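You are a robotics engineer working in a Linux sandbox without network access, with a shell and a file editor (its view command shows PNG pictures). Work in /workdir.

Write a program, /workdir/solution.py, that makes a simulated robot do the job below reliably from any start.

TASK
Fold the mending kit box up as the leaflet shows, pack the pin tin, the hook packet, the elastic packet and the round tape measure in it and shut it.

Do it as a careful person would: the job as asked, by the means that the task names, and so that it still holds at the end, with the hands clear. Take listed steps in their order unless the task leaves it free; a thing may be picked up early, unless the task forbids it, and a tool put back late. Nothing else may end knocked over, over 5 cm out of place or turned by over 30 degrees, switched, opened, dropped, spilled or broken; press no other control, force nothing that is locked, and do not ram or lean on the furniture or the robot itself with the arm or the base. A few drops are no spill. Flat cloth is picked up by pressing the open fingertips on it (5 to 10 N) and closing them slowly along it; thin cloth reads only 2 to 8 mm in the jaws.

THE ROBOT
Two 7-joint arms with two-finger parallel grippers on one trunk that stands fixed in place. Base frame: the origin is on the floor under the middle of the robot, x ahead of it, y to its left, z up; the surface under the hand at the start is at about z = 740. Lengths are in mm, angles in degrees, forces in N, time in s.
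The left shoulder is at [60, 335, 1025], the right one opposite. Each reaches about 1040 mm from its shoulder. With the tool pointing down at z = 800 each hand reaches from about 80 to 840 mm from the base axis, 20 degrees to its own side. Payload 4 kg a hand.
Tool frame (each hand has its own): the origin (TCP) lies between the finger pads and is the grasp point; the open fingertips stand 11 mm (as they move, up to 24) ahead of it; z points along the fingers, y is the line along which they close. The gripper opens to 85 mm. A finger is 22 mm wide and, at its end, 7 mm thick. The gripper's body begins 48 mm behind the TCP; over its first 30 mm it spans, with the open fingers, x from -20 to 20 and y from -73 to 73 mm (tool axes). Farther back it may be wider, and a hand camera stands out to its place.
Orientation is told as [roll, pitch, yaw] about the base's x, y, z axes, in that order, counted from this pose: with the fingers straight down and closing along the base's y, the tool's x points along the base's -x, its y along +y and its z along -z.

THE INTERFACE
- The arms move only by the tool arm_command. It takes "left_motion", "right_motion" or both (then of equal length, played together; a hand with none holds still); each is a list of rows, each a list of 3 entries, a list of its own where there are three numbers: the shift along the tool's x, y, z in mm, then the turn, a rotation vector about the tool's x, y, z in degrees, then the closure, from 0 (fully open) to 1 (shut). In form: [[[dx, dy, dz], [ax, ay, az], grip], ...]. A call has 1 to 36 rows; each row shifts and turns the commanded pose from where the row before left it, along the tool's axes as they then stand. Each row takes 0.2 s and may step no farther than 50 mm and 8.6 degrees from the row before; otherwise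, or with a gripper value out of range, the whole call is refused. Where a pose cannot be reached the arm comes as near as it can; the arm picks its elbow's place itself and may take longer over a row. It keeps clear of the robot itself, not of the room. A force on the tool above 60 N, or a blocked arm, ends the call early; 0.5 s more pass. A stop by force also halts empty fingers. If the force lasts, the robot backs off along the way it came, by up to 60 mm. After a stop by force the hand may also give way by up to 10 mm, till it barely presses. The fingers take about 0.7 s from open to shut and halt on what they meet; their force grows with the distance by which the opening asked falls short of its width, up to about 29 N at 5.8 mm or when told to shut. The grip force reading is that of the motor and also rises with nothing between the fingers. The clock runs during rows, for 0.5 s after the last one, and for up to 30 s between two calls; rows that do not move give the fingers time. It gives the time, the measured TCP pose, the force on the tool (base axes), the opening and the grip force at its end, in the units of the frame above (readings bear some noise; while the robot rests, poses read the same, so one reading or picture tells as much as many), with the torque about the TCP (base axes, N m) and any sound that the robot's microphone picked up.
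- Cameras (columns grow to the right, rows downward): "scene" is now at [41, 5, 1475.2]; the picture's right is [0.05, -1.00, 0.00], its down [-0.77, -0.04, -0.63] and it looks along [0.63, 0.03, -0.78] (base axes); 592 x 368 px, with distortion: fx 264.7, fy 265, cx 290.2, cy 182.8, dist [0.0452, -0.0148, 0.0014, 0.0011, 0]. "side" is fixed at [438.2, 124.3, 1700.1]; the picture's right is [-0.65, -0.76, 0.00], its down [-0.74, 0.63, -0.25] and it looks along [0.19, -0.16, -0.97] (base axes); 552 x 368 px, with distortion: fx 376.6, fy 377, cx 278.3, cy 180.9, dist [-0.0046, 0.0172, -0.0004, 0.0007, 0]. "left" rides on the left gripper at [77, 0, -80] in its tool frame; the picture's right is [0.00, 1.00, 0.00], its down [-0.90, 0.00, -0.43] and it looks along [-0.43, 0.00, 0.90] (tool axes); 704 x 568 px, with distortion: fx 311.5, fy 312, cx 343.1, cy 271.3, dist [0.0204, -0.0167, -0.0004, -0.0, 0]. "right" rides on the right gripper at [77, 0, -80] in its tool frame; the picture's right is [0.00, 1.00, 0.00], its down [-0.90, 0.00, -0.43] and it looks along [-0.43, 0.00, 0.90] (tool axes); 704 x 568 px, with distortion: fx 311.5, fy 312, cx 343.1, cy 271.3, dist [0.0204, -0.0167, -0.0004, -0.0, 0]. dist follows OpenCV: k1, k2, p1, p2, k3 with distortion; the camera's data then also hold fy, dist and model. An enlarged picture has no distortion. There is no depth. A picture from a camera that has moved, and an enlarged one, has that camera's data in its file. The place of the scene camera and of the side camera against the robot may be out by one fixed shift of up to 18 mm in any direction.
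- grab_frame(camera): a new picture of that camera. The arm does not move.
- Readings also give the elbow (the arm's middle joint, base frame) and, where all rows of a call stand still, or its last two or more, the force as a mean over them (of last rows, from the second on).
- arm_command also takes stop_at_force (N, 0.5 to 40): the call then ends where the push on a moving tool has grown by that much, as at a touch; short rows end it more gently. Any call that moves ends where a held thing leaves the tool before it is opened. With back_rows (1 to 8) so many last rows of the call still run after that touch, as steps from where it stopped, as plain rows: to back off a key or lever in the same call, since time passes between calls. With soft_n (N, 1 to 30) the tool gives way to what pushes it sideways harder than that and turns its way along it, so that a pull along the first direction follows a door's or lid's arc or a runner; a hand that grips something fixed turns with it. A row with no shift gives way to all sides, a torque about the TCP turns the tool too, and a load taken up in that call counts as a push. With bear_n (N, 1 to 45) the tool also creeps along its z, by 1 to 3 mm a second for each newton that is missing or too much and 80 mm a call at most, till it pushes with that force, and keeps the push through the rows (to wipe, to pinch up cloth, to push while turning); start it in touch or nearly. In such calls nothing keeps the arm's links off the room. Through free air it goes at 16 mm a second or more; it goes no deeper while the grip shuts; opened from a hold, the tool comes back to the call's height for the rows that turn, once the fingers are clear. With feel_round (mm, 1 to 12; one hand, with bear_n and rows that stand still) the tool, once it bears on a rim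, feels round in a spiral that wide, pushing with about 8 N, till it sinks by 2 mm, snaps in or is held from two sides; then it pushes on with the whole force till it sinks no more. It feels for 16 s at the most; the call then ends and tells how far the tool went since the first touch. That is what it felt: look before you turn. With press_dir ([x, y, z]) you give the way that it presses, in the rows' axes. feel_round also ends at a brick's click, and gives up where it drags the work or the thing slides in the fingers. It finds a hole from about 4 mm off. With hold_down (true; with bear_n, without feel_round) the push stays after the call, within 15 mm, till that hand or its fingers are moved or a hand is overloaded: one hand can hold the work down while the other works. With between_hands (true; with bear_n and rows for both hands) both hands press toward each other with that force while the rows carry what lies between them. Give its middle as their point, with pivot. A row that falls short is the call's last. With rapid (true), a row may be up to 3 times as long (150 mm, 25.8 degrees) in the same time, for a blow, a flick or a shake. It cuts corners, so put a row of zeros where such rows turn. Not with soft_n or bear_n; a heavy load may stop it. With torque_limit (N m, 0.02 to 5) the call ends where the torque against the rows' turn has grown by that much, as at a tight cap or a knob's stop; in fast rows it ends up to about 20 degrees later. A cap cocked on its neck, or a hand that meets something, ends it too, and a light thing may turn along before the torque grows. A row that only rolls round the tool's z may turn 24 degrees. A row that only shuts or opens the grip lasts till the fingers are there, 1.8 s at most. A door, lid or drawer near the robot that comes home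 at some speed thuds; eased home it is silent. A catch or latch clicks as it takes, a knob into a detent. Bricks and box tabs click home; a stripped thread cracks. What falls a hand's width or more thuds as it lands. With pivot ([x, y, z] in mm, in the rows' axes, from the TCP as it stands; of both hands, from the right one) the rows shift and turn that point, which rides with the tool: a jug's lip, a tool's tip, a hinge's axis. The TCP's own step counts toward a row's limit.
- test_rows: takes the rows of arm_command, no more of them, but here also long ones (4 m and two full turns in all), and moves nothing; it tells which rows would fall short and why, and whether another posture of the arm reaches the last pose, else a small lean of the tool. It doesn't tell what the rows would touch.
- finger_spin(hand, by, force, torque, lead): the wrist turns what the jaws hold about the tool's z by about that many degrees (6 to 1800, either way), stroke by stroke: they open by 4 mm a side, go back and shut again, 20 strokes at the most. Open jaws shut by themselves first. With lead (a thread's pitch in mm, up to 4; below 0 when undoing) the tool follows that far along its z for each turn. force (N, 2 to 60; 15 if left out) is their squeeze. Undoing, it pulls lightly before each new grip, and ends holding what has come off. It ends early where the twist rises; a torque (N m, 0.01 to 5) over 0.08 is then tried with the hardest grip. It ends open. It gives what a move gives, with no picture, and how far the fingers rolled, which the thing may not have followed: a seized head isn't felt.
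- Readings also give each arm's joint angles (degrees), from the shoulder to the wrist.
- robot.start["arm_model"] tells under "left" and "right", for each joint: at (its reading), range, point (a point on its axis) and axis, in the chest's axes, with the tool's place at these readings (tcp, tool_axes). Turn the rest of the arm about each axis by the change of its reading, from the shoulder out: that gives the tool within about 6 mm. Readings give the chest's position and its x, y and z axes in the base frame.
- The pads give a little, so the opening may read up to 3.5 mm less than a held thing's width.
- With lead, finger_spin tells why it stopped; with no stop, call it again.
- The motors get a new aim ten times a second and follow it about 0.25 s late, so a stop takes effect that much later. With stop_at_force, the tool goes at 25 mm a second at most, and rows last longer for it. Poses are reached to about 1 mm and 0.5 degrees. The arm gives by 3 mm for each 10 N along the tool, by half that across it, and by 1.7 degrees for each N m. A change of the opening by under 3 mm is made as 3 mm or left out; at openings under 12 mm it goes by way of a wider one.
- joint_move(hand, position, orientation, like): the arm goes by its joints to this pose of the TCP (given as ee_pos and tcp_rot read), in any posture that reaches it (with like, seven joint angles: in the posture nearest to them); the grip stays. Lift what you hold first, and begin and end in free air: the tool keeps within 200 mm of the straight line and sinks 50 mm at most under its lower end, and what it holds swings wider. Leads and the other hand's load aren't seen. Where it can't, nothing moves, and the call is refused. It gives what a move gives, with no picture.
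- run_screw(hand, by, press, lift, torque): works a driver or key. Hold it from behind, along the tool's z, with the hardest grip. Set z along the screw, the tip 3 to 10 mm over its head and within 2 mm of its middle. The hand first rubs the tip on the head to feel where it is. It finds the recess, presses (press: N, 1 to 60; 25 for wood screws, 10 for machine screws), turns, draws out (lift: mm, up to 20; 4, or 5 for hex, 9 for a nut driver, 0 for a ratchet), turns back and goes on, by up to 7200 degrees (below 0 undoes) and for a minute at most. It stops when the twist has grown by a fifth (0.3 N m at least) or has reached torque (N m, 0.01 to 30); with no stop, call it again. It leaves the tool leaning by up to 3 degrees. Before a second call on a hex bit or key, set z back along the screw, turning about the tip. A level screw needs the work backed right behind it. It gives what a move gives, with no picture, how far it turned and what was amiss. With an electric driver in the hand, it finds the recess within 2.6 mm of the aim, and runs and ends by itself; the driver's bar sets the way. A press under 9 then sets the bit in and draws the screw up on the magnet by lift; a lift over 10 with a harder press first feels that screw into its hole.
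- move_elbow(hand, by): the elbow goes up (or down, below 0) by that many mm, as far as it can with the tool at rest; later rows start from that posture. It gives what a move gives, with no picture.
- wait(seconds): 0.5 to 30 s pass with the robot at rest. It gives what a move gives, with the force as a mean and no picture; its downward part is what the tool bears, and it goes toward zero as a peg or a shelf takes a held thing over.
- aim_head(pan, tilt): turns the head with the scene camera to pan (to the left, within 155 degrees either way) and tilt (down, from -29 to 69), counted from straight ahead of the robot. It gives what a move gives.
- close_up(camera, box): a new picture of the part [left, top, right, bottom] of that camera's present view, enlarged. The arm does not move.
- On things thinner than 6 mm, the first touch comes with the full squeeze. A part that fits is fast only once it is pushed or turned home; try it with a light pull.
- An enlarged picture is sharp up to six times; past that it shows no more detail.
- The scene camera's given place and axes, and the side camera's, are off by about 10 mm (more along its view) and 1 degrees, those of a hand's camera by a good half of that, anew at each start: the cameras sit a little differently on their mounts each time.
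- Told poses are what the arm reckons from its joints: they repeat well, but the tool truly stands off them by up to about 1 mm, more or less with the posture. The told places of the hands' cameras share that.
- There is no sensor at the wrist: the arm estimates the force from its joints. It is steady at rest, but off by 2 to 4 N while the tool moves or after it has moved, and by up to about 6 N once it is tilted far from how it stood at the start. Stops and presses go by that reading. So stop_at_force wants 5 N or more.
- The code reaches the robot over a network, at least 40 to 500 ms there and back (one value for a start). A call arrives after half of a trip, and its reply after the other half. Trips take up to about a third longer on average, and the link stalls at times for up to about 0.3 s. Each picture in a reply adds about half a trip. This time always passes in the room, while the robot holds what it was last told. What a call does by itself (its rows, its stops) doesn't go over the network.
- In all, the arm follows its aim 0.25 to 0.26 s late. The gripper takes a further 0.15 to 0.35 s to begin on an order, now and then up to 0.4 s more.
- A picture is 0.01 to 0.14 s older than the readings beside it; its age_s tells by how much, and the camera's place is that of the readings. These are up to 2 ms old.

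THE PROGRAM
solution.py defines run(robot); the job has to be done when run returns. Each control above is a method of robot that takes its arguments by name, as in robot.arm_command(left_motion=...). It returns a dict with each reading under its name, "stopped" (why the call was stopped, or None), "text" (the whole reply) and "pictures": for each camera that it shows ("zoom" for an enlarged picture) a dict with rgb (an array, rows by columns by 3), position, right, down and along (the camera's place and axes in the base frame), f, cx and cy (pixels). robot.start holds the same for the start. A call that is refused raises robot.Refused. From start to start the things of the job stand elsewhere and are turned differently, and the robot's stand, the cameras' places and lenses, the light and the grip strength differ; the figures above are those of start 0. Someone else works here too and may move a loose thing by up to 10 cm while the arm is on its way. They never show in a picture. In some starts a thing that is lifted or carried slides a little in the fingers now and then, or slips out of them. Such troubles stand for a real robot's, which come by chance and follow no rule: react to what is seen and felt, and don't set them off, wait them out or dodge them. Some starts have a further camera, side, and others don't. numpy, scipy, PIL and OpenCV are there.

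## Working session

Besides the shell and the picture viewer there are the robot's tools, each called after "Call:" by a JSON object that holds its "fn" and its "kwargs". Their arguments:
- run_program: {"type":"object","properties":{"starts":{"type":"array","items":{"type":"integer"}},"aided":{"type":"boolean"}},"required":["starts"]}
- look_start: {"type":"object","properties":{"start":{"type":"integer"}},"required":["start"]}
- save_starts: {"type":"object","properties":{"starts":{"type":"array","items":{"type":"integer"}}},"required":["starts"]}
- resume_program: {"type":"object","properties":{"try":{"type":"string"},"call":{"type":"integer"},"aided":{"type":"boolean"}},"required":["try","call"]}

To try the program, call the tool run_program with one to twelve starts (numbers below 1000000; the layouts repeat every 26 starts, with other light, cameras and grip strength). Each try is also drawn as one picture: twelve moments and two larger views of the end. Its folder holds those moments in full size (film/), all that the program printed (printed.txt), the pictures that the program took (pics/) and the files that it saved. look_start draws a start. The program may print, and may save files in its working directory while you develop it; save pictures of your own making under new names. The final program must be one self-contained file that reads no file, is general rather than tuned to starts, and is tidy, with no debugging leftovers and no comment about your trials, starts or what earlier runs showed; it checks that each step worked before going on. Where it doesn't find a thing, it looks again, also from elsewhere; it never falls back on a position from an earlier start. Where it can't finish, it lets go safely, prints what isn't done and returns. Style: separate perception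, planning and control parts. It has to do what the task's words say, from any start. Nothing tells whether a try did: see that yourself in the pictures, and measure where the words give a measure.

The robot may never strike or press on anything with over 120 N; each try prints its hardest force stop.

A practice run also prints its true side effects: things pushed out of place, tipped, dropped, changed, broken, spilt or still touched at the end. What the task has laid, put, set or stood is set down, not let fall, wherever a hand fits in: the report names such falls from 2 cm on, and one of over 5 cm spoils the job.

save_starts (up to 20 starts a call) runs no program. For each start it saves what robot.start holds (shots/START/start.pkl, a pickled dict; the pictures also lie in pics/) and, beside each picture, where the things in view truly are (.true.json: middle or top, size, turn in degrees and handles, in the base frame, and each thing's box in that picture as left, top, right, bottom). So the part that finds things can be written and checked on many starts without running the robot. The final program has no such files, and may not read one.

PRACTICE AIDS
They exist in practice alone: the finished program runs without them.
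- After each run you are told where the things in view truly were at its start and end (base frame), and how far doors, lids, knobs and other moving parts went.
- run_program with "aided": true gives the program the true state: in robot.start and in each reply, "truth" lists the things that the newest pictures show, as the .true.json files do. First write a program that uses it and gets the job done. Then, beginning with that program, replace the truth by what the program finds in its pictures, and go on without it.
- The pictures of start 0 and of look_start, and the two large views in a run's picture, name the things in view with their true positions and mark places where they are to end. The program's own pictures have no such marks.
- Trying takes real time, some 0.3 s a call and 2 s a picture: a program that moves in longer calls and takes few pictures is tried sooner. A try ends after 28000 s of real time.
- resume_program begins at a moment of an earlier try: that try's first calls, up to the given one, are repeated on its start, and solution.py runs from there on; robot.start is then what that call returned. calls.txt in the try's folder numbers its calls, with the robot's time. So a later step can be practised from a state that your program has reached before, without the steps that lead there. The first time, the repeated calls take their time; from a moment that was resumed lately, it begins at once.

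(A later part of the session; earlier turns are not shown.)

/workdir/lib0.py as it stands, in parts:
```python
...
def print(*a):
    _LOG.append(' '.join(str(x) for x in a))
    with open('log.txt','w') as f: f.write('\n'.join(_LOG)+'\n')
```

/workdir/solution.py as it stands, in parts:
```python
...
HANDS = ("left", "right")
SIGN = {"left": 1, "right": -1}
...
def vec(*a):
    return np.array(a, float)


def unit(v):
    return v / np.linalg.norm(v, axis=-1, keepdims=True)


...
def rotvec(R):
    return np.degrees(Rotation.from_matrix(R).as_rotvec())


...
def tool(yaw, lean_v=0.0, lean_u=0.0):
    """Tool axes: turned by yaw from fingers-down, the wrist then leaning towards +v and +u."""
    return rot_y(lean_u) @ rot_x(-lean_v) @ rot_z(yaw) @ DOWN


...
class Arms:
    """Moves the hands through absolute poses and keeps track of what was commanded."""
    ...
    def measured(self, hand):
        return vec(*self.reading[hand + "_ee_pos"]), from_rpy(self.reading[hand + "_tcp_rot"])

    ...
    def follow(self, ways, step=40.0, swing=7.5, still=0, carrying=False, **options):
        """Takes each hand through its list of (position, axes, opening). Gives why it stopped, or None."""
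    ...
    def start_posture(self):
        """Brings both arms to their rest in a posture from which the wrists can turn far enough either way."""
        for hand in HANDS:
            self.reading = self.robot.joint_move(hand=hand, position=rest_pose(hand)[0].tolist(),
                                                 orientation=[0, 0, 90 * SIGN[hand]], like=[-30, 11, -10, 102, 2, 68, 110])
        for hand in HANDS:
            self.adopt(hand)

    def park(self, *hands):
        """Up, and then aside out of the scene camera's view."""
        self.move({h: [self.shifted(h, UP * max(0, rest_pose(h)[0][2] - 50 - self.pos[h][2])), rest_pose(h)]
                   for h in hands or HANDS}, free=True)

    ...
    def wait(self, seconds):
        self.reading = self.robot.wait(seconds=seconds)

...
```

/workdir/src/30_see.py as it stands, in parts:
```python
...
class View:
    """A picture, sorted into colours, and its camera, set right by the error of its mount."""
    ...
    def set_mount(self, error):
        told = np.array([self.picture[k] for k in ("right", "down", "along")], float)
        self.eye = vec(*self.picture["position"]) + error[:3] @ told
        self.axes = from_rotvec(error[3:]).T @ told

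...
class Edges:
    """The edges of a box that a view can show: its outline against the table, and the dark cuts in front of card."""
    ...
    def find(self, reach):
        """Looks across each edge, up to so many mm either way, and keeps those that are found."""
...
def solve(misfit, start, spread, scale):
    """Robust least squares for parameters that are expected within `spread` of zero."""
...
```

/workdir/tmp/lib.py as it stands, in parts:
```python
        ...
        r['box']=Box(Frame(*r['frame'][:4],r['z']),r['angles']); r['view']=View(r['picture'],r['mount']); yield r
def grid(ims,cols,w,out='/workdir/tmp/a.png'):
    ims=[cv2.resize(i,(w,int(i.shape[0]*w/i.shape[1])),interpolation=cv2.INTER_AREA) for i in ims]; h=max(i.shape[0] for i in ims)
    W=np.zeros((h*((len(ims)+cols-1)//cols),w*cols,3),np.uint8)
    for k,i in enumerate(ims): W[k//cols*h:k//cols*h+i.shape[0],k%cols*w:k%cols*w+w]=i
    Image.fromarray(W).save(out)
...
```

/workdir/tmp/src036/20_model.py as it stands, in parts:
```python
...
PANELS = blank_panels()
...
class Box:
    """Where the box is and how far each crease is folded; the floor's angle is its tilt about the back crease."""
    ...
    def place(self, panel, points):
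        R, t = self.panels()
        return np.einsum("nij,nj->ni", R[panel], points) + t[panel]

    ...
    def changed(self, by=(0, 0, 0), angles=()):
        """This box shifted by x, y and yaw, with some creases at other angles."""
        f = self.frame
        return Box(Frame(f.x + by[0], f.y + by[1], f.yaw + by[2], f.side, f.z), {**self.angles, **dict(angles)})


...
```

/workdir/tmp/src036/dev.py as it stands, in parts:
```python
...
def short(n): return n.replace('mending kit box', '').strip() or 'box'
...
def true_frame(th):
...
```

```bash
cd /workdir && for s in 0 2 9 15 16; do echo == $s; awk '/done: the inner wall does not stay/{f=1} f{print; n++} n>16{exit}' runs/036_start${s}*/log.txt | cut -c1-200 | tail -14; done
```

```text
== 0
   LOOK 34 (550.6,-46.3,-0.1) fe-=91 be-=-43 s-=90 fe+=89 be+=-43 s+=90 inner=86 front=89 rim=93
   ERR [-1.3  1.4 -0.1] {}
t417 r [551,-128,854] e[0.5,-1.5,-1.3] F[-1,2,0] w0  
t419 r [550,-126,818] e[-0.2,1.1,0.5] F[0,0,1] w0  
t420 r [551,-125,816] e[0.4,1.9,16.1] F[-6,-3,29] w0  
t421 r [551,-125,816] e[2.4,2.9,16.4] F[-3,-1,30] w0  
   LOOK 35 (550.7,-46.0,-0.1) fe-=91 be-=-43 s-=90 fe+=89 be+=-43 s+=90 inner=86 front=89 rim=93
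   ERR [-1.2  1.8 -0.1] {}
t425 l [664,67,833] e[0.1,2.7,-0.4] F[1,1,-1] w44  
t428 l [664,63,779] e[-0.2,-1.0,0.5] F[0,1,0] w44  
t429 l [662,64,779] e[-2.0,-0.3,-0.0] F[-1,3,1] w3  
t435 l [616,-14,779] e[0.8,-1.5,0.4] F[3,1,-1] w3  
t444 l [591,28,779] e[-0.6,-0.1,0.1] F[3,2,0] w3  
t445 l [591,27,779] e[-1.1,-1.7,0.3] F[2,0,0] w24  
== 2
   LOOK 33 (508.2,50.4,-0.3) fe-=90 be-=-43 s-=90 fe+=90 be+=-43 s+=90 inner=86 front=90 rim=93
   ERR [-0.4  0.3  0.1] {}
t374 l [509,131,853] e[0.4,-0.2,-1.7] F[1,-1,-2] w0  
t375 l [509,131,817] e[0.3,0.5,0.2] F[1,0,0] w0  
t376 l [509,131,816] e[-0.3,0.1,16.7] F[-4,3,34] w0  
t377 l [509,131,817] e[1.1,-1.0,14.3] F[-1,1,29] w0  
   LOOK 34 (508.3,50.0,-0.4) fe-=90 be-=-43 s-=90 fe+=90 be+=-43 s+=90 inner=86 front=90 rim=93
   ERR [-0.4  0.1  0.3] {}
t380 r [620,-62,834] e[-0.9,-1.0,0.3] F[-1,-1,0] w44  
t382 r [620,-62,779] e[-1.2,-0.9,0.6] F[-1,-2,0] w44  
t383 r [619,-63,779] e[-1.9,-1.8,0.3] F[-3,-3,1] w3  
t389 r [572,17,779] e[-0.2,0.5,0.6] F[2,2,0] w3  
t397 r [547,-26,780] e[-1.6,-1.7,0.9] F[0,-1,0] w3  
t398 r [547,-25,778] e[-1.9,-0.6,-0.1] F[0,1,0] w24  
== 9
   LOOK 31 (569.7,-49.8,0.0) fe-=89 be-=-43 s-=90 fe+=88 be+=-43 s+=90 inner=86 front=88 rim=93
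   ERR [-1.4  0.8  0. ] {}
t413 r [571,-130,853] e[0.9,-0.1,-1.3] F[0,0,-1] w0  
t415 r [570,-131,817] e[0.0,-0.3,0.2] F[0,1,0] w0  
t416 r [570,-130,816] e[0.3,0.2,16.6] F[-8,-4,32] w0  
t418 r [570,-130,816] e[2.7,1.5,15.4] F[-1,0,28] w0  
   LOOK 32 (569.6,-49.3,0.0) fe-=89 be-=-43 s-=90 fe+=88 be+=-43 s+=90 inner=86 front=88 rim=93
   ERR [-1.8  1.3 -0.4] {}
t421 l [684,63,834] e[0.7,1.4,0.8] F[-1,2,0] w44  
t423 l [682,60,777] e[-0.4,-0.9,-0.6] F[-1,2,2] w44  
t424 l [681,60,777] e[-1.7,-1.1,-0.8] F[-5,3,2] w3  
t431 l [634,-15,778] e[0.6,1.4,-0.2] F[3,2,-1] w3  
t440 l [610,27,777] e[-0.6,1.3,-0.4] F[0,2,1] w3  
t442 l [610,26,777] e[-0.9,0.6,-0.6] F[-1,-2,2] w24  
== 15
   LOOK 34 (555.1,-52.0,0.6) fe-=91 be-=-43 s-=90 fe+=89 be+=-43 s+=90 inner=86 front=90 rim=93
   ERR [-0.5 -0.1 -0.2] {}
t447 r [557,-133,856] e[0.6,-0.9,0.9] F[0,0,-1] w0  
t449 r [555,-133,818] e[-0.6,-0.6,0.6] F[0,0,1] w0  
t450 r [557,-132,816] e[0.7,0.6,16.5] F[-7,-3,32] w0  
t451 r [556,-132,816] e[2.9,1.5,15.5] F[-2,0,28] w0  
   LOOK 35 (555.1,-51.6,0.6) fe-=91 be-=-43 s-=90 fe+=89 be+=-43 s+=90 inner=86 front=90 rim=93
   ERR [-0.3  0.3 -0.3] {}
t454 l [666,60,833] e[-0.9,-0.1,-0.4] F[-1,-1,0] w44  
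t456 l [666,61,778] e[-1.2,0.4,-0.0] F[2,-1,2] w44  
t458 l [665,60,778] e[-2.1,0.3,-0.5] F[0,0,3] w3  
t464 l [619,-18,778] e[0.0,0.0,-0.0] F[3,-1,1] w3  
t472 l [594,24,779] e[-1.5,1.1,0.2] F[1,0,1] w3  
t474 l [593,23,778] e[-2.0,-0.2,-0.5] F[0,-1,1] w24  
== 16
   LOOK 34 (539.2,-51.3,0.8) fe-=90 be-=-43 s-=90 fe+=88 be+=-43 s+=90 inner=86 front=90 rim=93
   ERR [-1.1 -0.9 -0.3] {}
t457 r [541,-132,854] e[0.7,-0.4,-0.5] F[1,-1,0] w0  
t458 r [540,-132,817] e[-0.7,-0.1,0.4] F[3,0,2] w0  
t460 r [540,-132,816] e[-1.3,0.4,15.9] F[-5,-3,33] w0  
t461 r [540,-132,816] e[0.3,1.2,14.3] F[-1,-1,29] w0  
   LOOK 35 (539.3,-51.5,0.9) fe-=90 be-=-43 s-=90 fe+=88 be+=-43 s+=90 inner=86 front=90 rim=93
   ERR [-1.1 -0.9 -0.2] {}
t464 l [650,60,833] e[-0.9,-1.0,-0.7] F[0,1,-2] w44  
t467 l [651,60,778] e[0.5,-0.7,-0.0] F[0,0,-1] w44  
t469 l [651,61,778] e[0.2,0.3,-0.0] F[-3,3,1] w3  
t475 l [605,-18,779] e[1.9,-1.1,0.5] F[3,0,-1] w3  
t484 l [580,24,779] e[0.4,0.7,0.8] F[0,3,1] w3  
t486 l [579,23,779] e[-0.2,-1.0,0.3] F[-1,0,0] w24  
```

```bash
cd /workdir && cat > exp_lag.py <<'EOF'
def run(robot):
    arms = Arms(robot); arms.start_posture(); rng = np.random.default_rng(1)
    for hand in HANDS:
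        s = SIGN[hand]
        for k in range(22):
            p = vec(rng.uniform(450, 620), s * rng.uniform(0, 300), rng.uniform(880, 980))
            R = tool(s * rng.uniform(60, 200), s * rng.uniform(0, 30))
            d = unit(p - arms.pos[hand])
            why = arms.follow({hand: [(p, R, 0)]}, step=40 if k % 2 else 15)
            m, Q = arms.measured(hand); e1 = m - p; r1 = rotvec(Q @ R.T)
            arms.wait(0.6)
            m, Q = arms.measured(hand); e2 = m - p; r2 = rotvec(Q @ R.T)
            print(hand[0], k % 2, e1.round(1), 'along %.1f' % (e1 @ d), r1.round(1), '|', e2.round(1), 'along %.1f' % (e2 @ d), r2.round(1), why or '')
        arms.park(hand)
EOF
cat src/[0-9]*.py exp_lag.py > solution.py; python3 -c "import solution"
```

```text
(no output)
```

Call:
{"fn": "run_program", "kwargs": {"starts": [12], "aided": true}}

```text
start 12: the program ran to its end; ended at 189 s after 92 calls; force stops 0; side effects: none; picture: runs/037_start12/film.png
truly, at the start (base frame, mm): mending kit box middle [604.0, 60.0, 741.0], turned 10.0 degrees; pin tin middle [401.0, -24.0, 749.0], turned 120.0 degrees; mending kit box inside top [604.0, 62.0, 743.0], turned 10.0 degrees; hook packet middle [705.0, -347.0, 749.0], turned -35.0 degrees; elastic packet middle [386.0, 276.0, 749.0], turned 62.0 degrees; round tape measure middle [415.0, 483.0, 749.0], turned 124.0 degrees; mending kit box lid flap middle [552.0, 344.0, 741.0], turned to 0.0 degrees (shut 90.0, open 0.0); mending kit box lid middle [568.0, 254.0, 741.0], turned to 0.0 degrees (shut 90.0, open 0.0); mending kit box left lid wing middle [469.0, 239.0, 741.0], turned to 0.0 degrees (shut 90.0, open 0.0); mending kit box left front ear middle [513.0, -60.0, 741.0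], turned to -0.0 degrees (shut 90.0, open 0.0); mending kit box left side middle [495.0, 40.0, 741.0], turned to 0.0 degrees (shut 90.0, open 0.0); mending kit box right lid wing middle [667.0, 276.0, 741.0], turned to 0.0 degrees (shut 90.0, open 0.0); mending kit box back wall middle [586.0, 160.0, 741.0], turned to -0.0 degrees (shut 90.0, open 0.0); mending kit box left back ear middle [477.0, 139.0, 741.0], turned to 0.0 degrees (shut 90.0, open 0.0); mending kit box front wall middle [622.0, -39.0, 741.0], turned to -0.0 degrees (shut 90.0, open 0.0); mending kit box wall top middle [627.0, -67.0, 741.0], turned to -0.0 degrees (shut 90.0, open 0.0)
truly, at the end (base frame, mm): mending kit box middle [604.0, 60.0, 741.0], turned 10.0 degrees; pin tin middle [401.0, -24.0, 749.0], turned 120.0 degrees; mending kit box inside top [604.0, 62.0, 743.0], turned 10.0 degrees; hook packet middle [705.0, -347.0, 749.0], turned -35.0 degrees; elastic packet middle [386.0, 276.0, 749.0], turned 62.0 degrees; round tape measure middle [415.0, 483.0, 749.0], turned 124.0 degrees; mending kit box lid flap middle [552.0, 344.0, 741.0], turned to 0.0 degrees (shut 90.0, open 0.0); mending kit box left lid wing middle [469.0, 239.0, 741.0], turned to 0.0 degrees (shut 90.0, open 0.0); mending kit box lid middle [568.0, 254.0, 741.0], turned to 0.0 degrees (shut 90.0, open 0.0); mending kit box right lid wing middle [667.0, 276.0, 741.0], turned to 0.0 degrees (shut 90.0, open 0.0); mending kit box left back ear middle [477.0, 139.0, 741.0], turned to 0.0 degrees (shut 90.0, open 0.0); mending kit box back wall middle [586.0, 160.0, 741.0], turned to -0.0 degrees (shut 90.0, open 0.0)
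truly, parts that move: mending kit box lid flap turns from 90 (shut) to 0 (open) degrees: 0 at the start, 0 to 0 on the way, 0 at the end; mending kit box lid turns from 90 (shut) to 0 (open) degrees: 0 at the start, 0 to 0 on the way, 0 at the end; mending kit box left lid wing turns from 90 (shut) to 0 (open) degrees: 0 at the start, 0 to 0 on the way, 0 at the end; mending kit box left front ear turns from 90 (shut) to 0 (open) degrees: -0 at the start, -0 to -0 on the way, -0 at the end; mending kit box left side turns from 90 (shut) to 0 (open) degrees: 0 at the start, 0 to 0 on the way, 0 at the end; mending kit box right lid wing turns from 90 (shut) to 0 (open) degrees: 0 at the start, 0 to 0 on the way, 0 at the end; mending kit box back wall turns from 90 (shut) to 0 (open) degrees: -0 at the start, -0 to -0 on the way, -0 at the end; mending kit box left back ear turns from 90 (shut) to 0 (open) degrees: 0 at the start, 0 to 0 on the way, 0 at the end
ong -0.1 [-0.2  0.1 -0.1] | [ 0.4 -0.  -0.6] along -0.1 [-0.3  0.  -0.1] 
l 0 [ 0.7  0.1 -0.3] along 0.2 [-0.1  0.1  0.1] | [ 0.7  0.1 -0.3] along 0.2 [-0.1  0.1  0.1] 
l 1 [0.9 1.2 0.3] along -1.1 [ 0.1 -0.  -0.1] | [ 0.9  1.  -0.1] along -1.2 [ 0.1  0.1 -0.2] 
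l 0 [ 0.8  0.5 -0.2] along 0.7 [0.  0.3 0.3] | [ 0.7  0.7 -0.1] along 0.9 [0.2 0.2 0.1] 
l 1 [0.6 0.4 0.1] along -0.2 [ 0.1  0.  -0. ] | [0.9 0.6 0.3] along -0.5 [ 0.1  0.  -0.1] 
r 0 [ 0.5  0.8 -0.2] along 0.9 [-0.2  0.2  0.2] | [0.2 0.6 0. ] along 0.6 [-0.1  0.3  0.2] 
r 1 [0.3 0.2 0.1] along -0.2 [ 0.3 -0.2  0.1] | [ 0.5 -0.   0.2] along -0.1 [ 0.1 -0.  -0. ] 
r 0 [0.4 0.  0.4] along 0.2 [-0.2 -0.1  0.1] | [0.5 0.  0.3] along 0.3 [-0.2 -0.1  0. ] 
r 1 [ 1.  -0.1 -0.3] along -0.2 [-0.4  0.2 -0.1] | [0.5 0.2 0.1] along 0.1 [-0.1  0.1 -0.1] 
r 0 [ 0.7 -0.3  0.6] along 0.5 [-0.1  0.3 -0.1] | [1.  0.1 0.3] along 0.0 [-0.1  0.3  0.1] 
r 1 [ 0.7 -0.1 -0.5] along 0.8 [0.1 0.2 0.1] | [ 0.4 -0.  -0.1] along 0.4 [ 0.2  0.1 -0.1] 
r 0 [ 0.8 -0.6  0.1] along -0.9 [ 0.1  0.  -0. ] | [ 0.8  0.6 -0.2] along -0.4 [ 0.1  0.1 -0.2] 
r 1 [-0.1  0.4 -1.4] along -0.4 [-0.1  0.1 -0.1] | [ 0.2  0.5 -0.2] along 0.3 [-0.1 -0.   0.1] 
r 0 [ 0.6  0.2 -0.8] along 0.8 [ 0.1 -0.   0.1] | [ 0.4  0.1 -0.5] along 0.5 [ 0.1 -0.1  0.2] 
r 1 [0.4 1.  0.1] along 0.7 [0.1 0.  0.2] | [ 0.8  0.6 -0.1] along 0.1 [0.1 0.1 0.1] 
r 0 [ 0.9  0.1 -0.5] along -0.4 [-0.   0.1  0.1] | [ 0.6  0.7 -0.6] along -0.9 [0.  0.  0.2] 
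r 1 [ 0.2  0.7 -0.4] along 0.6 [-0.   0.  -0.1] | [ 0.3  0.7 -0.4] along 0.6 [ 0.1  0.  -0.2] 
r 0 [ 0.4  0.4 -0.5] along 0.6 [-0.2  0.3 -0. ] | [-0.1  0.9 -0.2] along 0.1 [-0.1  0.2  0.1] 
r 1 [-0.   0.1 -0.5] along 0.2 [ 0.  -0.2 -0. ] | [-0.   0.4 -0.2] along 0.4 [ 0.1 -0.2  0.1] 
r 0 [-0.2  1.  -1. ] along -0.8 [0.  0.1 0.1] | [ 0.   0.8 -0.7] along -0.6 [-0.1  0.2  0. ] 
r 1 [-0.1  0.8 -0.4] along -0.7 [ 0.  -0.   0.2] | [ 0.3  1.1 -0.6] along -1.2 [-0.1  0.1  0.2] 
r 0 [ 0.4  1.1 -0.8] along 1.0 [0.1 0.1 0.1] | [ 0.2  1.2 -0.4] along 1.0 [0.1 0.  0.1] 
r 1 [ 0.2  0.1 -0.3] along -0.1 [0.1 0.  0.1] | [0.3 0.3 0.2] along 0.0 [-0.   0.   0.1] 
r 0 [-0.1 -0.2  0. ] along -0.0 [-0.   0.1 -0.1] | [ 0.3  0.7 -0.1] along -0.0 [-0.1  0.  -0. ] 
r 1 [ 0.2  1.  -0.6] along -0.4 [ 0.2 -0.   0.2] | [ 0.5  0.9 -0.4] along -0.3 [-0.  -0.   0.3] 
r 0 [ 0.7  0.5 -0. ] along -0.8 [-0.  -0.1 -0. ] | [ 1.   0.6 -0.3] along -1.2 [-0.1 -0.   0.1] 
r 1 [ 0.3 -0.6 -0.5] along -0.4 [0.1 0.  0.1] | [ 0.2 -0.6 -0.5] along -0.5 [0.  0.1 0.1]
```

```bash
cd /workdir && ls runs/036_start12/ | grep '^d' | head -20; ls tmp/*.py; cat tmp/t_cal2.py 2>/dev/null | head -60
```

```text
d001_scene.pkl
d002_zoom.pkl
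d003_scene.pkl
d004_zoom.pkl
d005_zoom.pkl
d006_left.pkl
d007_left.pkl
d008_left.pkl
d009_left.pkl
d010_right.pkl
d011_right.pkl
d012_right.pkl
d013_right.pkl
d014_zoom.pkl
d015_zoom.pkl
d016_left.pkl
d017_right.pkl
d018_zoom.pkl
d019_zoom.pkl
d020_zoom.pkl
tmp/col.py
tmp/edge.py
tmp/exp024.py
tmp/exp031.py
tmp/keepout.py
tmp/lib.py
tmp/mont.py
tmp/ov.py
tmp/plotres.py
tmp/reach.py
tmp/rect.py
tmp/t12.py
tmp/t2.py
tmp/t3.py
tmp/t_cal.py
tmp/t_cal2.py
tmp/t_dark.py
tmp/t_item.py
tmp/t_look.py
tmp/t_pk.py
tmp/t_read.py
tmp/t_res.py
tmp/track.py
exec(open('/workdir/tmp/lib.py').read())
def load(d):
    fs=sorted(glob.glob(d+'/d0*.pkl'))[:14]; R=[pickle.load(open(f,'rb')) for f in fs]
    th={short(t['name']):t for r in R[3:] for t in r.get('truth',[])}
    shots=[('scene',View(R[5]['pictures']['zoom']))]+[(r['label'],View(r['pictures'][r['label']])) for r in R[6:14]]
    return shots,true_frame(th)
def fm(shots, box, spread):
    cameras=("left","right","scene")
    def at(x):
        for camera, view in shots: view.set_mount(x[3:].reshape(3, 6)[cameras.index(camera)])
        return box.changed(x[:3])
    def misfit(x):
        now=at(x); return np.concatenate([e.misfit(now) for e in edges])
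    x=np.zeros(21)
    for reach in (15,8,5,2.5):
        now=at(x); edges=[Edges(view, now).find(reach) for _, view in shots]; x=solve(misfit,x,spread,reach/2)
    return x,[round(float(np.median(np.abs(e.misfit(at(x))))),2) for e in edges]
for d in ('035_start12','035_start17','035_start7','034_start18'):
    shots,t=load('runs/'+d); box=Box(t); print(d)
    base=vec(*[50,50,10],*[5,5,5,.5,.5,.5]*2,*[12,12,12,1,1,1])
    for nm,sh,sp in (('hands/4',shots[1:],base/4),('hands/1',shots[1:],base),('left/4',shots[1:5],base/4),('right/4',shots[5:],base/4),('left/1',shots[1:5],base),('right/1',shots[5:],base)):
        x,r=fm(sh,box,sp); print('  %-8s'%nm,x[:3].round(1),x[3:9].round(1),x[9:15].round(1),r if nm=='hands/1' else '')
```

```bash
cd /workdir && cat > tmp/t_cal3.py <<'EOF'
exec(open('/workdir/tmp/lib.py').read())
def load(d):
    fs=sorted(glob.glob(d+'/d0*.pkl'))[:13]; R=[pickle.load(open(f,'rb')) for f in fs]
    th={short(t['name']):t for r in R[2:] for t in r.get('truth',[])}
    shots=[('scene',View(R[4]['pictures']['zoom']))]+[(r['label'],View(r['pictures'][r['label']])) for r in R[5:13]]
    return shots,true_frame(th)
def fm(shots, box, spread, intr):
    cameras=("left","right","scene")
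    base=[dict(v.picture) for _,v in shots]
    def at(x):
        for (camera, view),b in zip(shots,base):
            i=cameras.index(camera)
            view.set_mount(x[3:21].reshape(3, 6)[i])
            if i<2:
                k=x[21+3*i:24+3*i]; view.picture=dict(b,f=b['f']*(1+k[0]/100),fy=b['fy']*(1+k[0]/100),cx=b['cx']+k[1],cy=b['cy']+k[2])
        return box.changed(x[:3])
    def misfit(x):
        now=at(x); return np.concatenate([e.misfit(now) for e in edges])
    x=np.zeros(27)
    for reach in (15,8,5,2.5):
        now=at(x); edges=[Edges(view, now).find(reach) for _, view in shots]; x=solve(misfit,x,np.r_[spread,intr,intr],reach/2)
    r=[round(float(np.median(np.abs(e.misfit(at(x))))),2) for e in edges]
    for (_,v),b in zip(shots,base): v.picture=b
    return x,r
for d in sorted(glob.glob('runs/036_start*')):
    shots,t=load(d); box=Box(t); print(d, t.side)
    base=vec(*[50,50,10],*[5,5,5,.5,.5,.5]*2,*[12,12,12,1,1,1])
    no=[1e-3]*3
    for nm,sh,sp,intr in (('all/4',shots,base/4,no),('all/1',shots,base,no),('all+intr',shots,base,[.5,2,2]),('left',shots[1:5],base,no),('right',shots[5:],base,no),('left+i',shots[1:5],base,[.5,2,2]),('right+i',shots[5:],base,[.5,2,2])):
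        x,r=fm(sh,box,sp,intr); print('  %-8s'%nm,x[:3].round(1),x[3:9].round(1),x[9:15].round(1),x[21:].round(1),r if nm.startswith('all') else '')
EOF
time python3 tmp/t_cal3.py
```

```text
runs/036_start0 1
  all/4    [-0.6  1.4  0.1] [ 0.4  0.6  3.4  0.1  0.1 -0.1] [-5.9  5.4 -1.9 -0.6 -0.1  0.3] [ 0.  0. -0. -0.  0. -0.] [0.14, 0.29, 0.24, 0.26, 0.17, 0.48, 0.36, 0.14, 0.32]
  all/1    [-0.7  1.5  0.1] [ 0.3  0.8  3.4  0.1  0.1 -0.2] [-7.2  3.5 -2.4 -1.1  0.1  0.4] [-0.  0. -0. -0. -0. -0.] [0.13, 0.27, 0.22, 0.24, 0.16, 0.52, 0.2, 0.16, 0.19]
  all+intr [-0.3  0.9  0.1] [ 1.1 -0.8  4.5  0.5  0.2 -0.1] [-8.8  1.6 -0.9 -0.9  0.   0.4] [-0.2  1.9 -4.2 -0.4 -2.8 -3.1] [0.13, 0.47, 0.32, 0.23, 0.16, 0.52, 0.4, 0.2, 0.13]
  left     [-0.9  1.8  0. ] [ 0.3  1.2  3.4  0.2  0.2 -0.1] [0. 0. 0. 0. 0. 0.] [ 0. -0. -0.  0.  0.  0.] 
  right    [-0.1 -0.3  0.3] [0. 0. 0. 0. 0. 0.] [-6.2  3.9 -1.8 -1.  -0.1  0.3] [ 0.  0.  0.  0. -0. -0.] 
  left+i   [-0.8  1.8  0. ] [ 0.3  1.   2.8  0.2  0.1 -0.1] [0. 0. 0. 0. 0. 0.] [ 0.3  0.  -0.6  0.   0.   0. ] 
  right+i  [ 0.1 -0.1  0.3] [0. 0. 0. 0. 0. 0.] [-6.6  2.5 -2.6 -0.9 -0.2  0.3] [ 0.   0.   0.   0.5 -1.6 -2.3] 
runs/036_start12 1
  all/4    [0.4 2.4 0. ] [-3.6 -1.5  4.3 -0.1 -0.1 -0.6] [-1.   3.9 -1.8  0.1 -0.   0.5] [ 0.  0. -0. -0.  0. -0.] [0.32, 0.31, 0.29, 0.17, 0.16, 0.57, 0.57, 0.26, 0.3]
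  all/1    [0.4 2.3 0. ] [-3.6 -1.7  4.3 -0.1 -0.1 -0.7] [-0.7  4.6 -2.   0.3 -0.2  0.6] [ 0. -0. -0. -0. -0. -0.] [0.26, 0.31, 0.32, 0.2, 0.17, 0.64, 0.45, 0.19, 0.33]
  all+intr [0.5 2.1 0. ] [-3.1 -2.3  4.2  0.1 -0.2 -0.7] [-0.8  3.5  0.7  0.5 -0.1  0.6] [ 0.3  0.2 -2.4 -1.1  0.4 -2.6] [0.27, 0.4, 0.37, 0.14, 0.14, 0.4, 0.42, 0.18, 0.32]
  left     [0.6 3.  0.1] [-3.8 -1.2  4.5 -0.1 -0.1 -0.7] [0. 0. 0. 0. 0. 0.] [ 0. -0. -0.  0.  0.  0.] 
  right    [ 0.4 -0.   0.2] [0. 0. 0. 0. 0. 0.] [-1.6  4.5 -1.6  0.2 -0.   0.4] [ 0.  0.  0.  0. -0. -0.] 
  left+i   [0.5 3.  0. ] [-3.6 -1.5  3.4 -0.  -0.2 -0.7] [0. 0. 0. 0. 0. 0.] [ 0.6 -0.1 -1.   0.   0.   0. ] 
  right+i  [ 0.3 -0.   0.2] [0. 0. 0. 0. 0. 0.] [-2.2  4.1 -2.3  0.4 -0.   0.4] [ 0.   0.   0.   0.4 -1.  -1.6] 
runs/036_start15 1
  all/4    [ 0.6  0.6 -0.1] [ 2.  -0.7  3.4  0.  -0.1 -0.1] [ 0.  -0.3  2.4 -0.2 -0.1  0.2] [ 0.  0.  0. -0. -0. -0.] [0.16, 0.18, 0.4, 0.19, 0.3, 0.35, 0.33, 0.17, 0.41]
  all/1    [ 0.6  0.6 -0.1] [ 2.4 -0.6  3.5  0.  -0.2 -0.1] [ 0.1 -0.7  2.3 -0.3 -0.1  0.2] [ 0.  0. -0. -0. -0. -0.] [0.16, 0.22, 0.46, 0.19, 0.21, 0.41, 0.33, 0.24, 0.38]
  all+intr [ 0.7  0.6 -0.1] [ 3.  -0.8  2.8  0.1 -0.2 -0.1] [-0.9 -1.9  3.8 -0.1 -0.2  0.3] [ 0.5  1.  -0.8 -0.6 -1.9 -2.5] [0.16, 0.26, 0.44, 0.14, 0.17, 0.3, 0.33, 0.2, 0.32]
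  left     [ 1.3  1.  -0. ] [ 1.5 -0.4  3.7  0.  -0.1 -0.2] [0. 0. 0. 0. 0. 0.] [ 0.  0. -0.  0.  0.  0.] 
  right    [ 0.1 -0.1  0. ] [0. 0. 0. 0. 0. 0.] [-0.8  0.3  2.6 -0.1 -0.   0.1] [ 0.  0.  0.  0. -0. -0.] 
  left+i   [ 1.3  0.9 -0.1] [ 2.1 -1.   2.5  0.1 -0.2 -0.1] [0. 0. 0. 0. 0. 0.] [ 0.7  0.4 -1.5  0.   0.   0. ] 
  right+i  [ 0.  -0.1  0.1] [0. 0. 0. 0. 0. 0.] [-1.  -0.1  1.5 -0.1 -0.2  0.1] [ 0.   0.   0.   0.6 -1.8 -0.8] 
runs/036_start16 1
  all/4    [-0.6 -0.8 -0.1] [ 0.5 -2.3  9.5 -0.4  0.3  0.2] [ 5.3  3.5  8.4  0.3  0.2 -0.1] [ 0. -0.  0.  0. -0.  0.] [0.2, 0.14, 0.17, 0.17, 0.26, 0.26, 0.18, 0.48, 0.17]
  all/1    [-0.5 -1.  -0.1] [-0.3 -3.1  9.6 -0.5  0.5  0.1] [ 5.3  5.3  8.8  0.7  0.3 -0.2] [ 0. -0.  0.  0. -0. -0.] [0.14, 0.15, 0.22, 0.17, 0.24, 0.22, 0.28, 0.31, 0.21]
  all+intr [-0.4 -0.9 -0.1] [-0.2 -3.   8.  -0.6  0.4  0.1] [ 4.9  4.8  7.9  0.7  0.2 -0.2] [ 0.9 -0.3  0.4  0.5 -1.4 -0.7] [0.14, 0.17, 0.16, 0.2, 0.25, 0.27, 0.29, 0.3, 0.2]
  left     [-0.7 -1.3 -0.2] [-0.2 -3.6  9.5 -0.6  0.5  0.2] [0. 0. 0. 0. 0. 0.] [0. 0. 0. 0. 0. 0.] 
  right    [-0.4 -0.5 -0. ] [0. 0. 0. 0. 0. 0.] [ 5.6  4.9  8.8  0.6  0.3 -0.2] [ 0.  0.  0.  0. -0. -0.] 
  left+i   [-0.7 -1.2 -0.2] [ 0.1 -3.6  8.2 -0.6  0.4  0.2] [0. 0. 0. 0. 0. 0.] [ 0.8  0.3 -0.1  0.   0.   0. ] 
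  right+i  [-0.1 -0.3 -0. ] [0. 0. 0. 0. 0. 0.] [ 4.6  3.4  8.2  0.7  0.2 -0.3] [ 0.   0.   0.   0.5 -2.4 -2.8] 
runs/036_start2 -1
  all/4    [ 0.5 -0.3 -0.1] [ 1.5 -1.6 -0.5  0.2  0.  -0.3] [-2.7  1.  -9.4 -0.2 -0.1 -0.5] [-0. -0. -0. -0. -0. -0.] [0.17, 0.57, 0.41, 0.2, 0.18, 0.38, 0.28, 0.16, 0.3]
  all/1    [ 0.4 -0.2 -0. ] [ 1.6 -1.5 -0.5  0.2  0.  -0.3] [-2.8  0.6 -9.5 -0.3 -0.1 -0.5] [-0. -0. -0. -0. -0. -0.] [0.14, 0.65, 0.45, 0.21, 0.16, 0.3, 0.31, 0.13, 0.29]
  all+intr [ 0.4 -0.1 -0. ] [ 1.1 -2.   0.5  0.3  0.1 -0.3] [-3.5 -0.4 -8.6 -0.1 -0.1 -0.6] [-0.4 -0.3 -1.1 -0.3 -1.3 -2.2] [0.14, 0.46, 0.4, 0.12, 0.18, 0.3, 0.27, 0.13, 0.23]
  left     [ 0.1  1.4 -0. ] [ 2.1 -1.4  0.1  0.2 -0.1 -0.2] [0. 0. 0. 0. 0. 0.] [ 0. -0. -0.  0.  0.  0.] 
  right    [ 0.2 -0.7  0. ] [0. 0. 0. 0. 0. 0.] [-2.6  1.2 -9.5 -0.2 -0.1 -0.6] [ 0.  0.  0.  0. -0. -0.] 
  left+i   [ 0.2  1.5 -0.1] [ 1.7 -2.3 -1.   0.4 -0.1 -0.2] [0. 0. 0. 0. 0. 0.] [ 0.6 -0.3 -2.3  0.   0.   0. ] 
  right+i  [ 0.2 -0.6  0.1] [0. 0. 0. 0. 0. 0.] [-3.1  0.7 -9.8 -0.1 -0.2 -0.6] [ 0.   0.   0.   0.3 -0.9 -1.1] 
runs/036_start9 1
  all/4    [-1.1  1.2  0. ] [  5.    7.5 -14.5  -0.4  -0.1  -0.4] [-1.  -2.8 12.1 -0.   0.  -0. ] [-0.  0. -0.  0. -0.  0.] [0.21, 0.31, 0.48, 0.47, 0.33, 1.09, 1.24, 0.4, 0.19]
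  all/1    [-1.3  1.1 -0. ] [  5.5   7.1 -14.8  -0.5  -0.2  -0.4] [-2.6 -4.5 12.5 -0.4  0.3 -0.1] [-0.  0. -0. -0. -0. -0.] [0.14, 0.3, 0.45, 0.37, 0.3, 0.77, 1.78, 0.37, 0.22]
  all+intr [-1.3  0.5  0. ] [  6.8   5.2 -13.5  -0.1  -0.1  -0.3] [-6.3 -5.7 15.1  0.4  0.4 -0.2] [-0.3  2.7 -4.3 -0.5 -5.5 -5.7] [0.14, 0.4, 0.4, 0.28, 0.17, 0.27, 1.45, 0.18, 0.23]
  left     [-1.6  1.5 -0.1] [  5.3   7.8 -14.7  -0.4  -0.1  -0.3] [0. 0. 0. 0. 0. 0.] [ 0.  0. -0.  0.  0.  0.] 
  right    [-0.3 -1.5  0.2] [0. 0. 0. 0. 0. 0.] [-0.9 -1.  14.   0.2  0.2 -0.3] [ 0.  0.  0.  0. -0. -0.] 
  left+i   [-1.5  1.5 -0.1] [  5.9   7.2 -15.3  -0.2  -0.2  -0.3] [0. 0. 0. 0. 0. 0.] [ 0.4  0.8 -1.6  0.   0.   0. ] 
  right+i  [-0.1 -1.4  0.2] [0. 0. 0. 0. 0. 0.] [-1.1 -2.  13.4  0.4  0.1 -0.3] [ 0.   0.   0.   0.3 -1.3 -2.3] 
real	1m28.693s
user	1m30.748s
sys	0m0.596s
```

```bash
cd /workdir && cat > tmp/t_cal4.py <<'EOF'
exec(open('/workdir/tmp/t_cal3.py').read().split("for d in sorted")[0])
from collections import defaultdict
acc=defaultdict(list); names=list(PANELS)
for d in sorted(glob.glob('runs/036_start*')):
    shots,t=load(d); box=Box(t)
    base=vec(*[50,50,10],*[5,5,5,.5,.5,.5]*2,*[12,12,12,1,1,1])
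    x,r=fm(shots,box,base,[1e-3]*3); print(d,x[:3].round(1))
    for k,(cam,view) in enumerate(shots[1:]):
        m0=x[3:9] if cam=='left' else x[9:15]
        b=box.changed(x[:3]); view.set_mount(m0); e=Edges(view,b).find(3)
        def mis(y):
            view.set_mount(m0+y); return e.misfit(b)
        y=solve(mis,np.zeros(6),[3,3,3,.5,.5,.5],1); r=mis(y)
        view.set_mount(m0); eye0=view.eye.copy(); view.set_mount(m0+y)
        print('   ',cam,k%4,y.round(1),'res %.2f'%np.median(np.abs(r)),len(r))
        for p,pl,rr in zip(e.panel[e.found],e.place[e.found],r):
            if abs(rr)<2.4: acc[(p,round(pl[0],1),round(pl[1],1))].append(rr)
im=np.full((900,1560,3),255,np.uint8)
for (p,u,v),r in acc.items():
    if len(r)<4: continue
    m=np.median(r); c=(int(v*3+570),int(u*3+450))
    cv2.circle(im,c,int(2+abs(m)*10),(255,0,0) if m>0 else (0,0,255),-1)
Image.fromarray(im).save('tmp/a.png')
EOF
python3 tmp/t_cal4.py
```

```text
runs/036_start0 [-0.7  1.5  0.1]
    left 0 [ 0.  -0.2  0.1  0.  -0.  -0. ] res 0.12 84
    left 1 [ 1.   0.7  0.4  0.1 -0.2  0.1] res 0.14 109
    left 2 [-0.1  0.4 -0.2  0.1  0.  -0.1] res 0.20 116
    left 3 [ 0.7  0.4  1.2  0.  -0.1  0. ] res 0.12 134
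    right 0 [ 0.4 -0.7  0.   0.3 -0.2 -0. ] res 0.13 106
    right 1 [-2.3 -0.3  0.7 -0.1  0.1  0.2] res 0.13 110
    right 2 [ 0.3 -0.1  0.1  0.  -0.1  0.1] res 0.07 81
    right 3 [ 1.8 -0.9  1.5 -0.1 -0.   0. ] res 0.10 122
runs/036_start12 [0.4 2.3 0. ]
    left 0 [-0.  -1.  -0.2 -0.1 -0.  -0.1] res 0.18 121
    left 1 [ 0.3  0.4  1.  -0.1 -0.1 -0.1] res 0.09 118
    left 2 [0.2 1.1 0.1 0.1 0.  0. ] res 0.12 116
    left 3 [-0.2 -0.4  0.5 -0.1 -0.1 -0. ] res 0.19 193
    right 0 [-0.2 -1.1  0.1  0.4 -0.1  0. ] res 0.08 106
    right 1 [-3.  -0.4  1.  -0.1  0.1  0.1] res 0.10 110
    right 2 [-0.8 -0.6  0.6  0.3  0.1 -0. ] res 0.11 146
    right 3 [ 1.6 -1.3  1.1 -0.3 -0.1  0. ] res 0.17 175
runs/036_start15 [ 0.6  0.6 -0.1]
    left 0 [-0.3 -0.4  0.  -0.   0.  -0. ] res 0.21 136
    left 1 [ 0.3  0.9  1.1 -0.  -0.2  0.1] res 0.13 136
    left 2 [-0.7  0.2 -0.2  0.1  0.2 -0. ] res 0.12 150
    left 3 [ 0.2  0.1  1.2  0.  -0.2  0. ] res 0.11 141
    right 0 [ 0.6  0.5  0.2  0.4 -0.2 -0. ] res 0.14 107
    right 1 [-0.8  0.2  1.   0.  -0.   0. ] res 0.12 130
    right 2 [ 0.6  1.6 -0.1  0.2 -0.1  0. ] res 0.08 126
    right 3 [ 0.1  0.4  1.8 -0.1 -0.1 -0. ] res 0.10 133
runs/036_start16 [-0.5 -1.  -0.1]
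    left 0 [ 0.3 -0.7 -0.5 -0.2  0.  -0. ] res 0.11 97
    left 1 [ 0.7 -0.3  0.3 -0.1 -0.2 -0. ] res 0.12 144
    left 2 [-0.2 -0.3 -0.2 -0.2  0.1 -0.1] res 0.10 143
    left 3 [ 0.4 -1.   0.8 -0.3 -0.   0.1] res 0.11 142
    right 0 [ 0.1  0.5  0.3  0.2 -0.1 -0. ] res 0.10 120
    right 1 [ 1.9 -0.5  0.8 -0.2 -0.2  0.1] res 0.18 123
    right 2 [ 0.6  1.3 -0.3 -0.  -0.   0. ] res 0.11 125
    right 3 [-0.7 -0.9  1.1 -0.2  0.   0. ] res 0.11 123
runs/036_start2 [ 0.4 -0.2 -0. ]
    left 0 [ 0.3 -0.7  0.4  0.4 -0.2  0.1] res 0.10 97
    left 1 [ 3.4  0.3  1.3  0.1 -0.3  0.1] res 0.15 105
    left 2 [ 0.4 -0.2  0.2  0.1 -0.1  0.1] res 0.12 143
    left 3 [-0.5 -0.2  0.3 -0.   0.  -0.1] res 0.14 158
    right 0 [-0.8 -1.  -0.5 -0.2  0.2 -0.1] res 0.13 116
    right 1 [ 0.7  1.3  0.6  0.3 -0.2  0. ] res 0.21 128
    right 2 [ 0.2  0.7  0.   0.2 -0.  -0. ] res 0.09 128
    right 3 [ 1.  -0.9  0.7 -0.3 -0.2 -0.1] res 0.15 167
runs/036_start9 [-1.3  1.1 -0. ]
    left 0 [-0.2 -0.8 -0.2 -0.1  0.  -0.1] res 0.16 107
    left 1 [ 1.3  0.6  0.8  0.  -0.2  0. ] res 0.23 128
    left 2 [-0.2 -0.6 -0.8 -0.1  0.1 -0.1] res 0.12 102
    left 3 [ 0.   0.1  1.5 -0.1 -0.   0. ] res 0.14 139
    right 0 [ 0.7  0.7  0.8  0.7 -0.3  0. ] res 0.15 108
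    right 1 [ 0.1  3.2  2.7  0.2 -0.3 -0. ] res 0.13 84
    right 2 [ 0.1  1.4  0.5  0.5 -0.   0.1] res 0.10 86
    right 3 [ 2.7  0.4  1.5  0.1 -0.  -0. ] res 0.09 121
```

View /workdir/tmp/a.png

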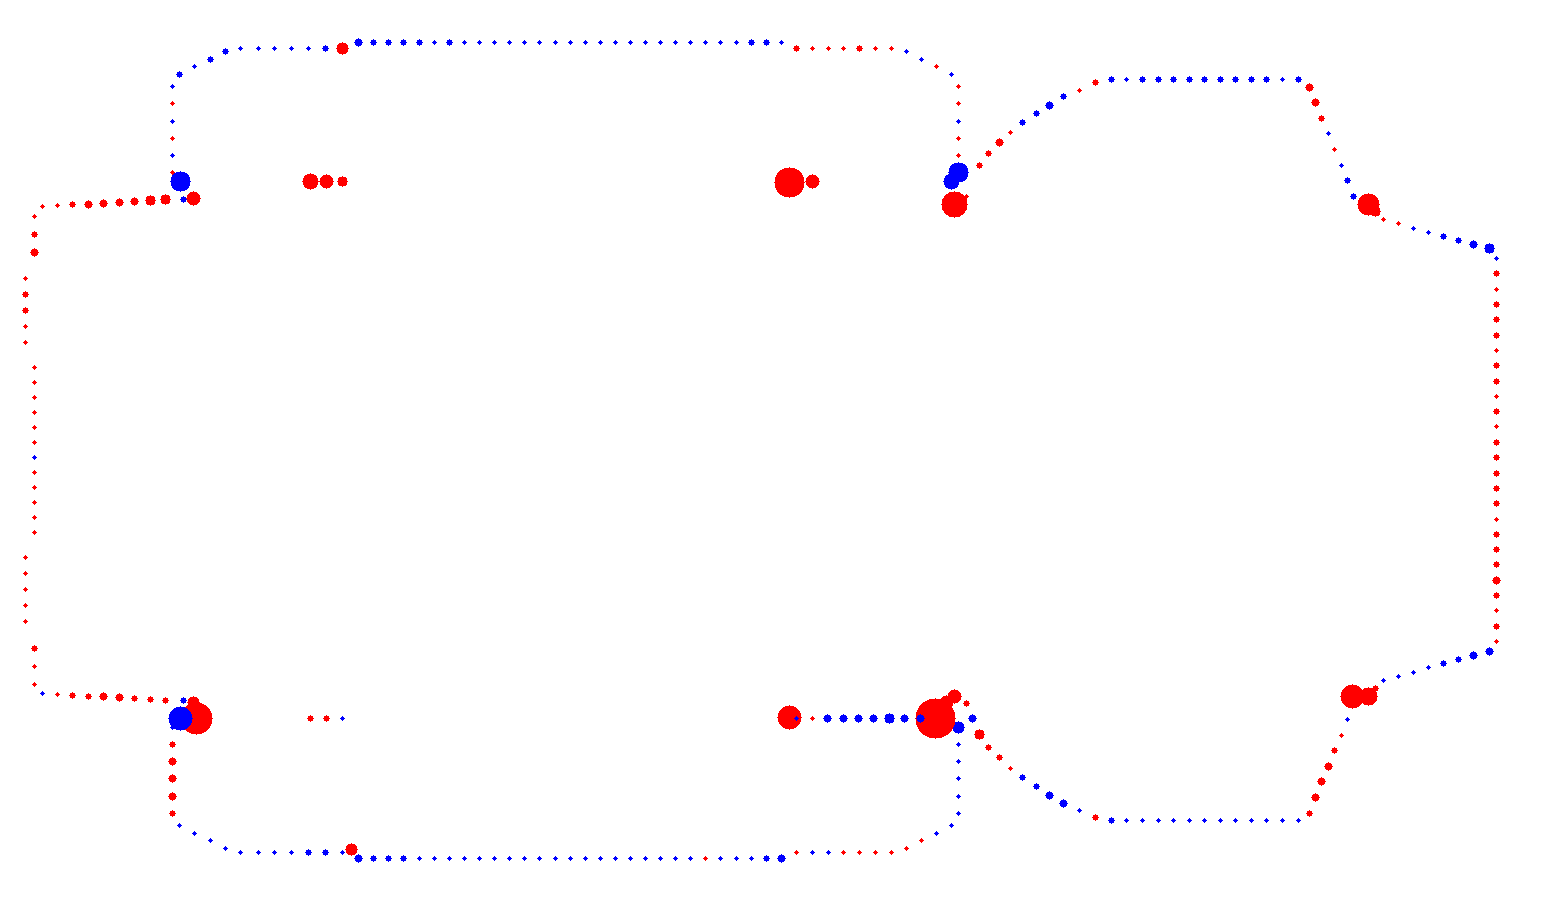

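```bash
cd /workdir && cat > tmp/t_cal5.py <<'EOF'
exec(open('/workdir/tmp/t_cal3.py').read().split("def fm(")[0])
def fm(shots, box, sv, wt=4):
    cameras=("left","right","scene")
    def at(x):
        for k,(camera, view) in enumerate(shots):
            view.set_mount(x[3:21].reshape(3, 6)[cameras.index(camera)]+(x[21:].reshape(-1,6)[k-1] if k else 0))
        return box.changed(x[:3])
    def misfit(x):
        now=at(x); return np.concatenate([e.misfit(now) for e in edges])
    x=np.zeros(21+48); spread=np.r_[[50,50,10],[5,5,5,.5,.5,.5]*2,[12,12,12,1,1,1],sv*8]/wt
    for reach in (12,5,2.5):
        now=at(x); edges=[Edges(view, now).find(reach) for _, view in shots]; x=solve(misfit,x,spread,reach/2)
    return x
from multiprocessing import Pool
def job(d):
    shots,t=load(d); box=Box(t); out=d[-8:]
    for sv,wt in (([1e-3]*6,4),([.7,.7,.7,.15,.15,.15],1),([.7,.7,.7,.3,.3,.3],1),([1.5,1.5,1.5,.1,.1,.1],1)):
        out+='  '+str(fm(shots,box,sv,wt)[:3].round(1))
    return out
with Pool(3) as p: print('\n'.join(p.map(job,sorted(glob.glob('runs/036_start*')))))
EOF
nproc; time OMP_NUM_THREADS=1 python3 tmp/t_cal5.py
```

```text
2
6_start0  [-0.6  1.5  0.1]  [-0.7  0.8  0.1]  [-0.9  0.8  0.1]  [-0.5  0.8  0.2]
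_start12  [0.4 2.4 0. ]  [0.8 1.5 0. ]  [0.9 1.4 0. ]  [0.8 1.5 0.1]
_start15  [ 0.6  0.6 -0.1]  [ 0.5  0.6 -0.1]  [ 0.4  0.6 -0.1]  [0.6 0.6 0. ]
_start16  [-0.5 -0.8 -0.1]  [-0.6 -0.5 -0.2]  [-0.6 -0.3 -0.2]  [-0.8 -0.5 -0.3]
6_start2  [ 0.5 -0.3 -0.1]  [0.4 0.3 0.1]  [0.7 0.4 0.1]  [0.4 0.3 0. ]
6_start9  [-1.1  1.2  0. ]  [-0.6  0.4  0.1]  [-0.4  0.9  0.1]  [-0.6  0.  -0. ]
real	1m4.120s
user	2m6.140s
sys	0m0.898s
```

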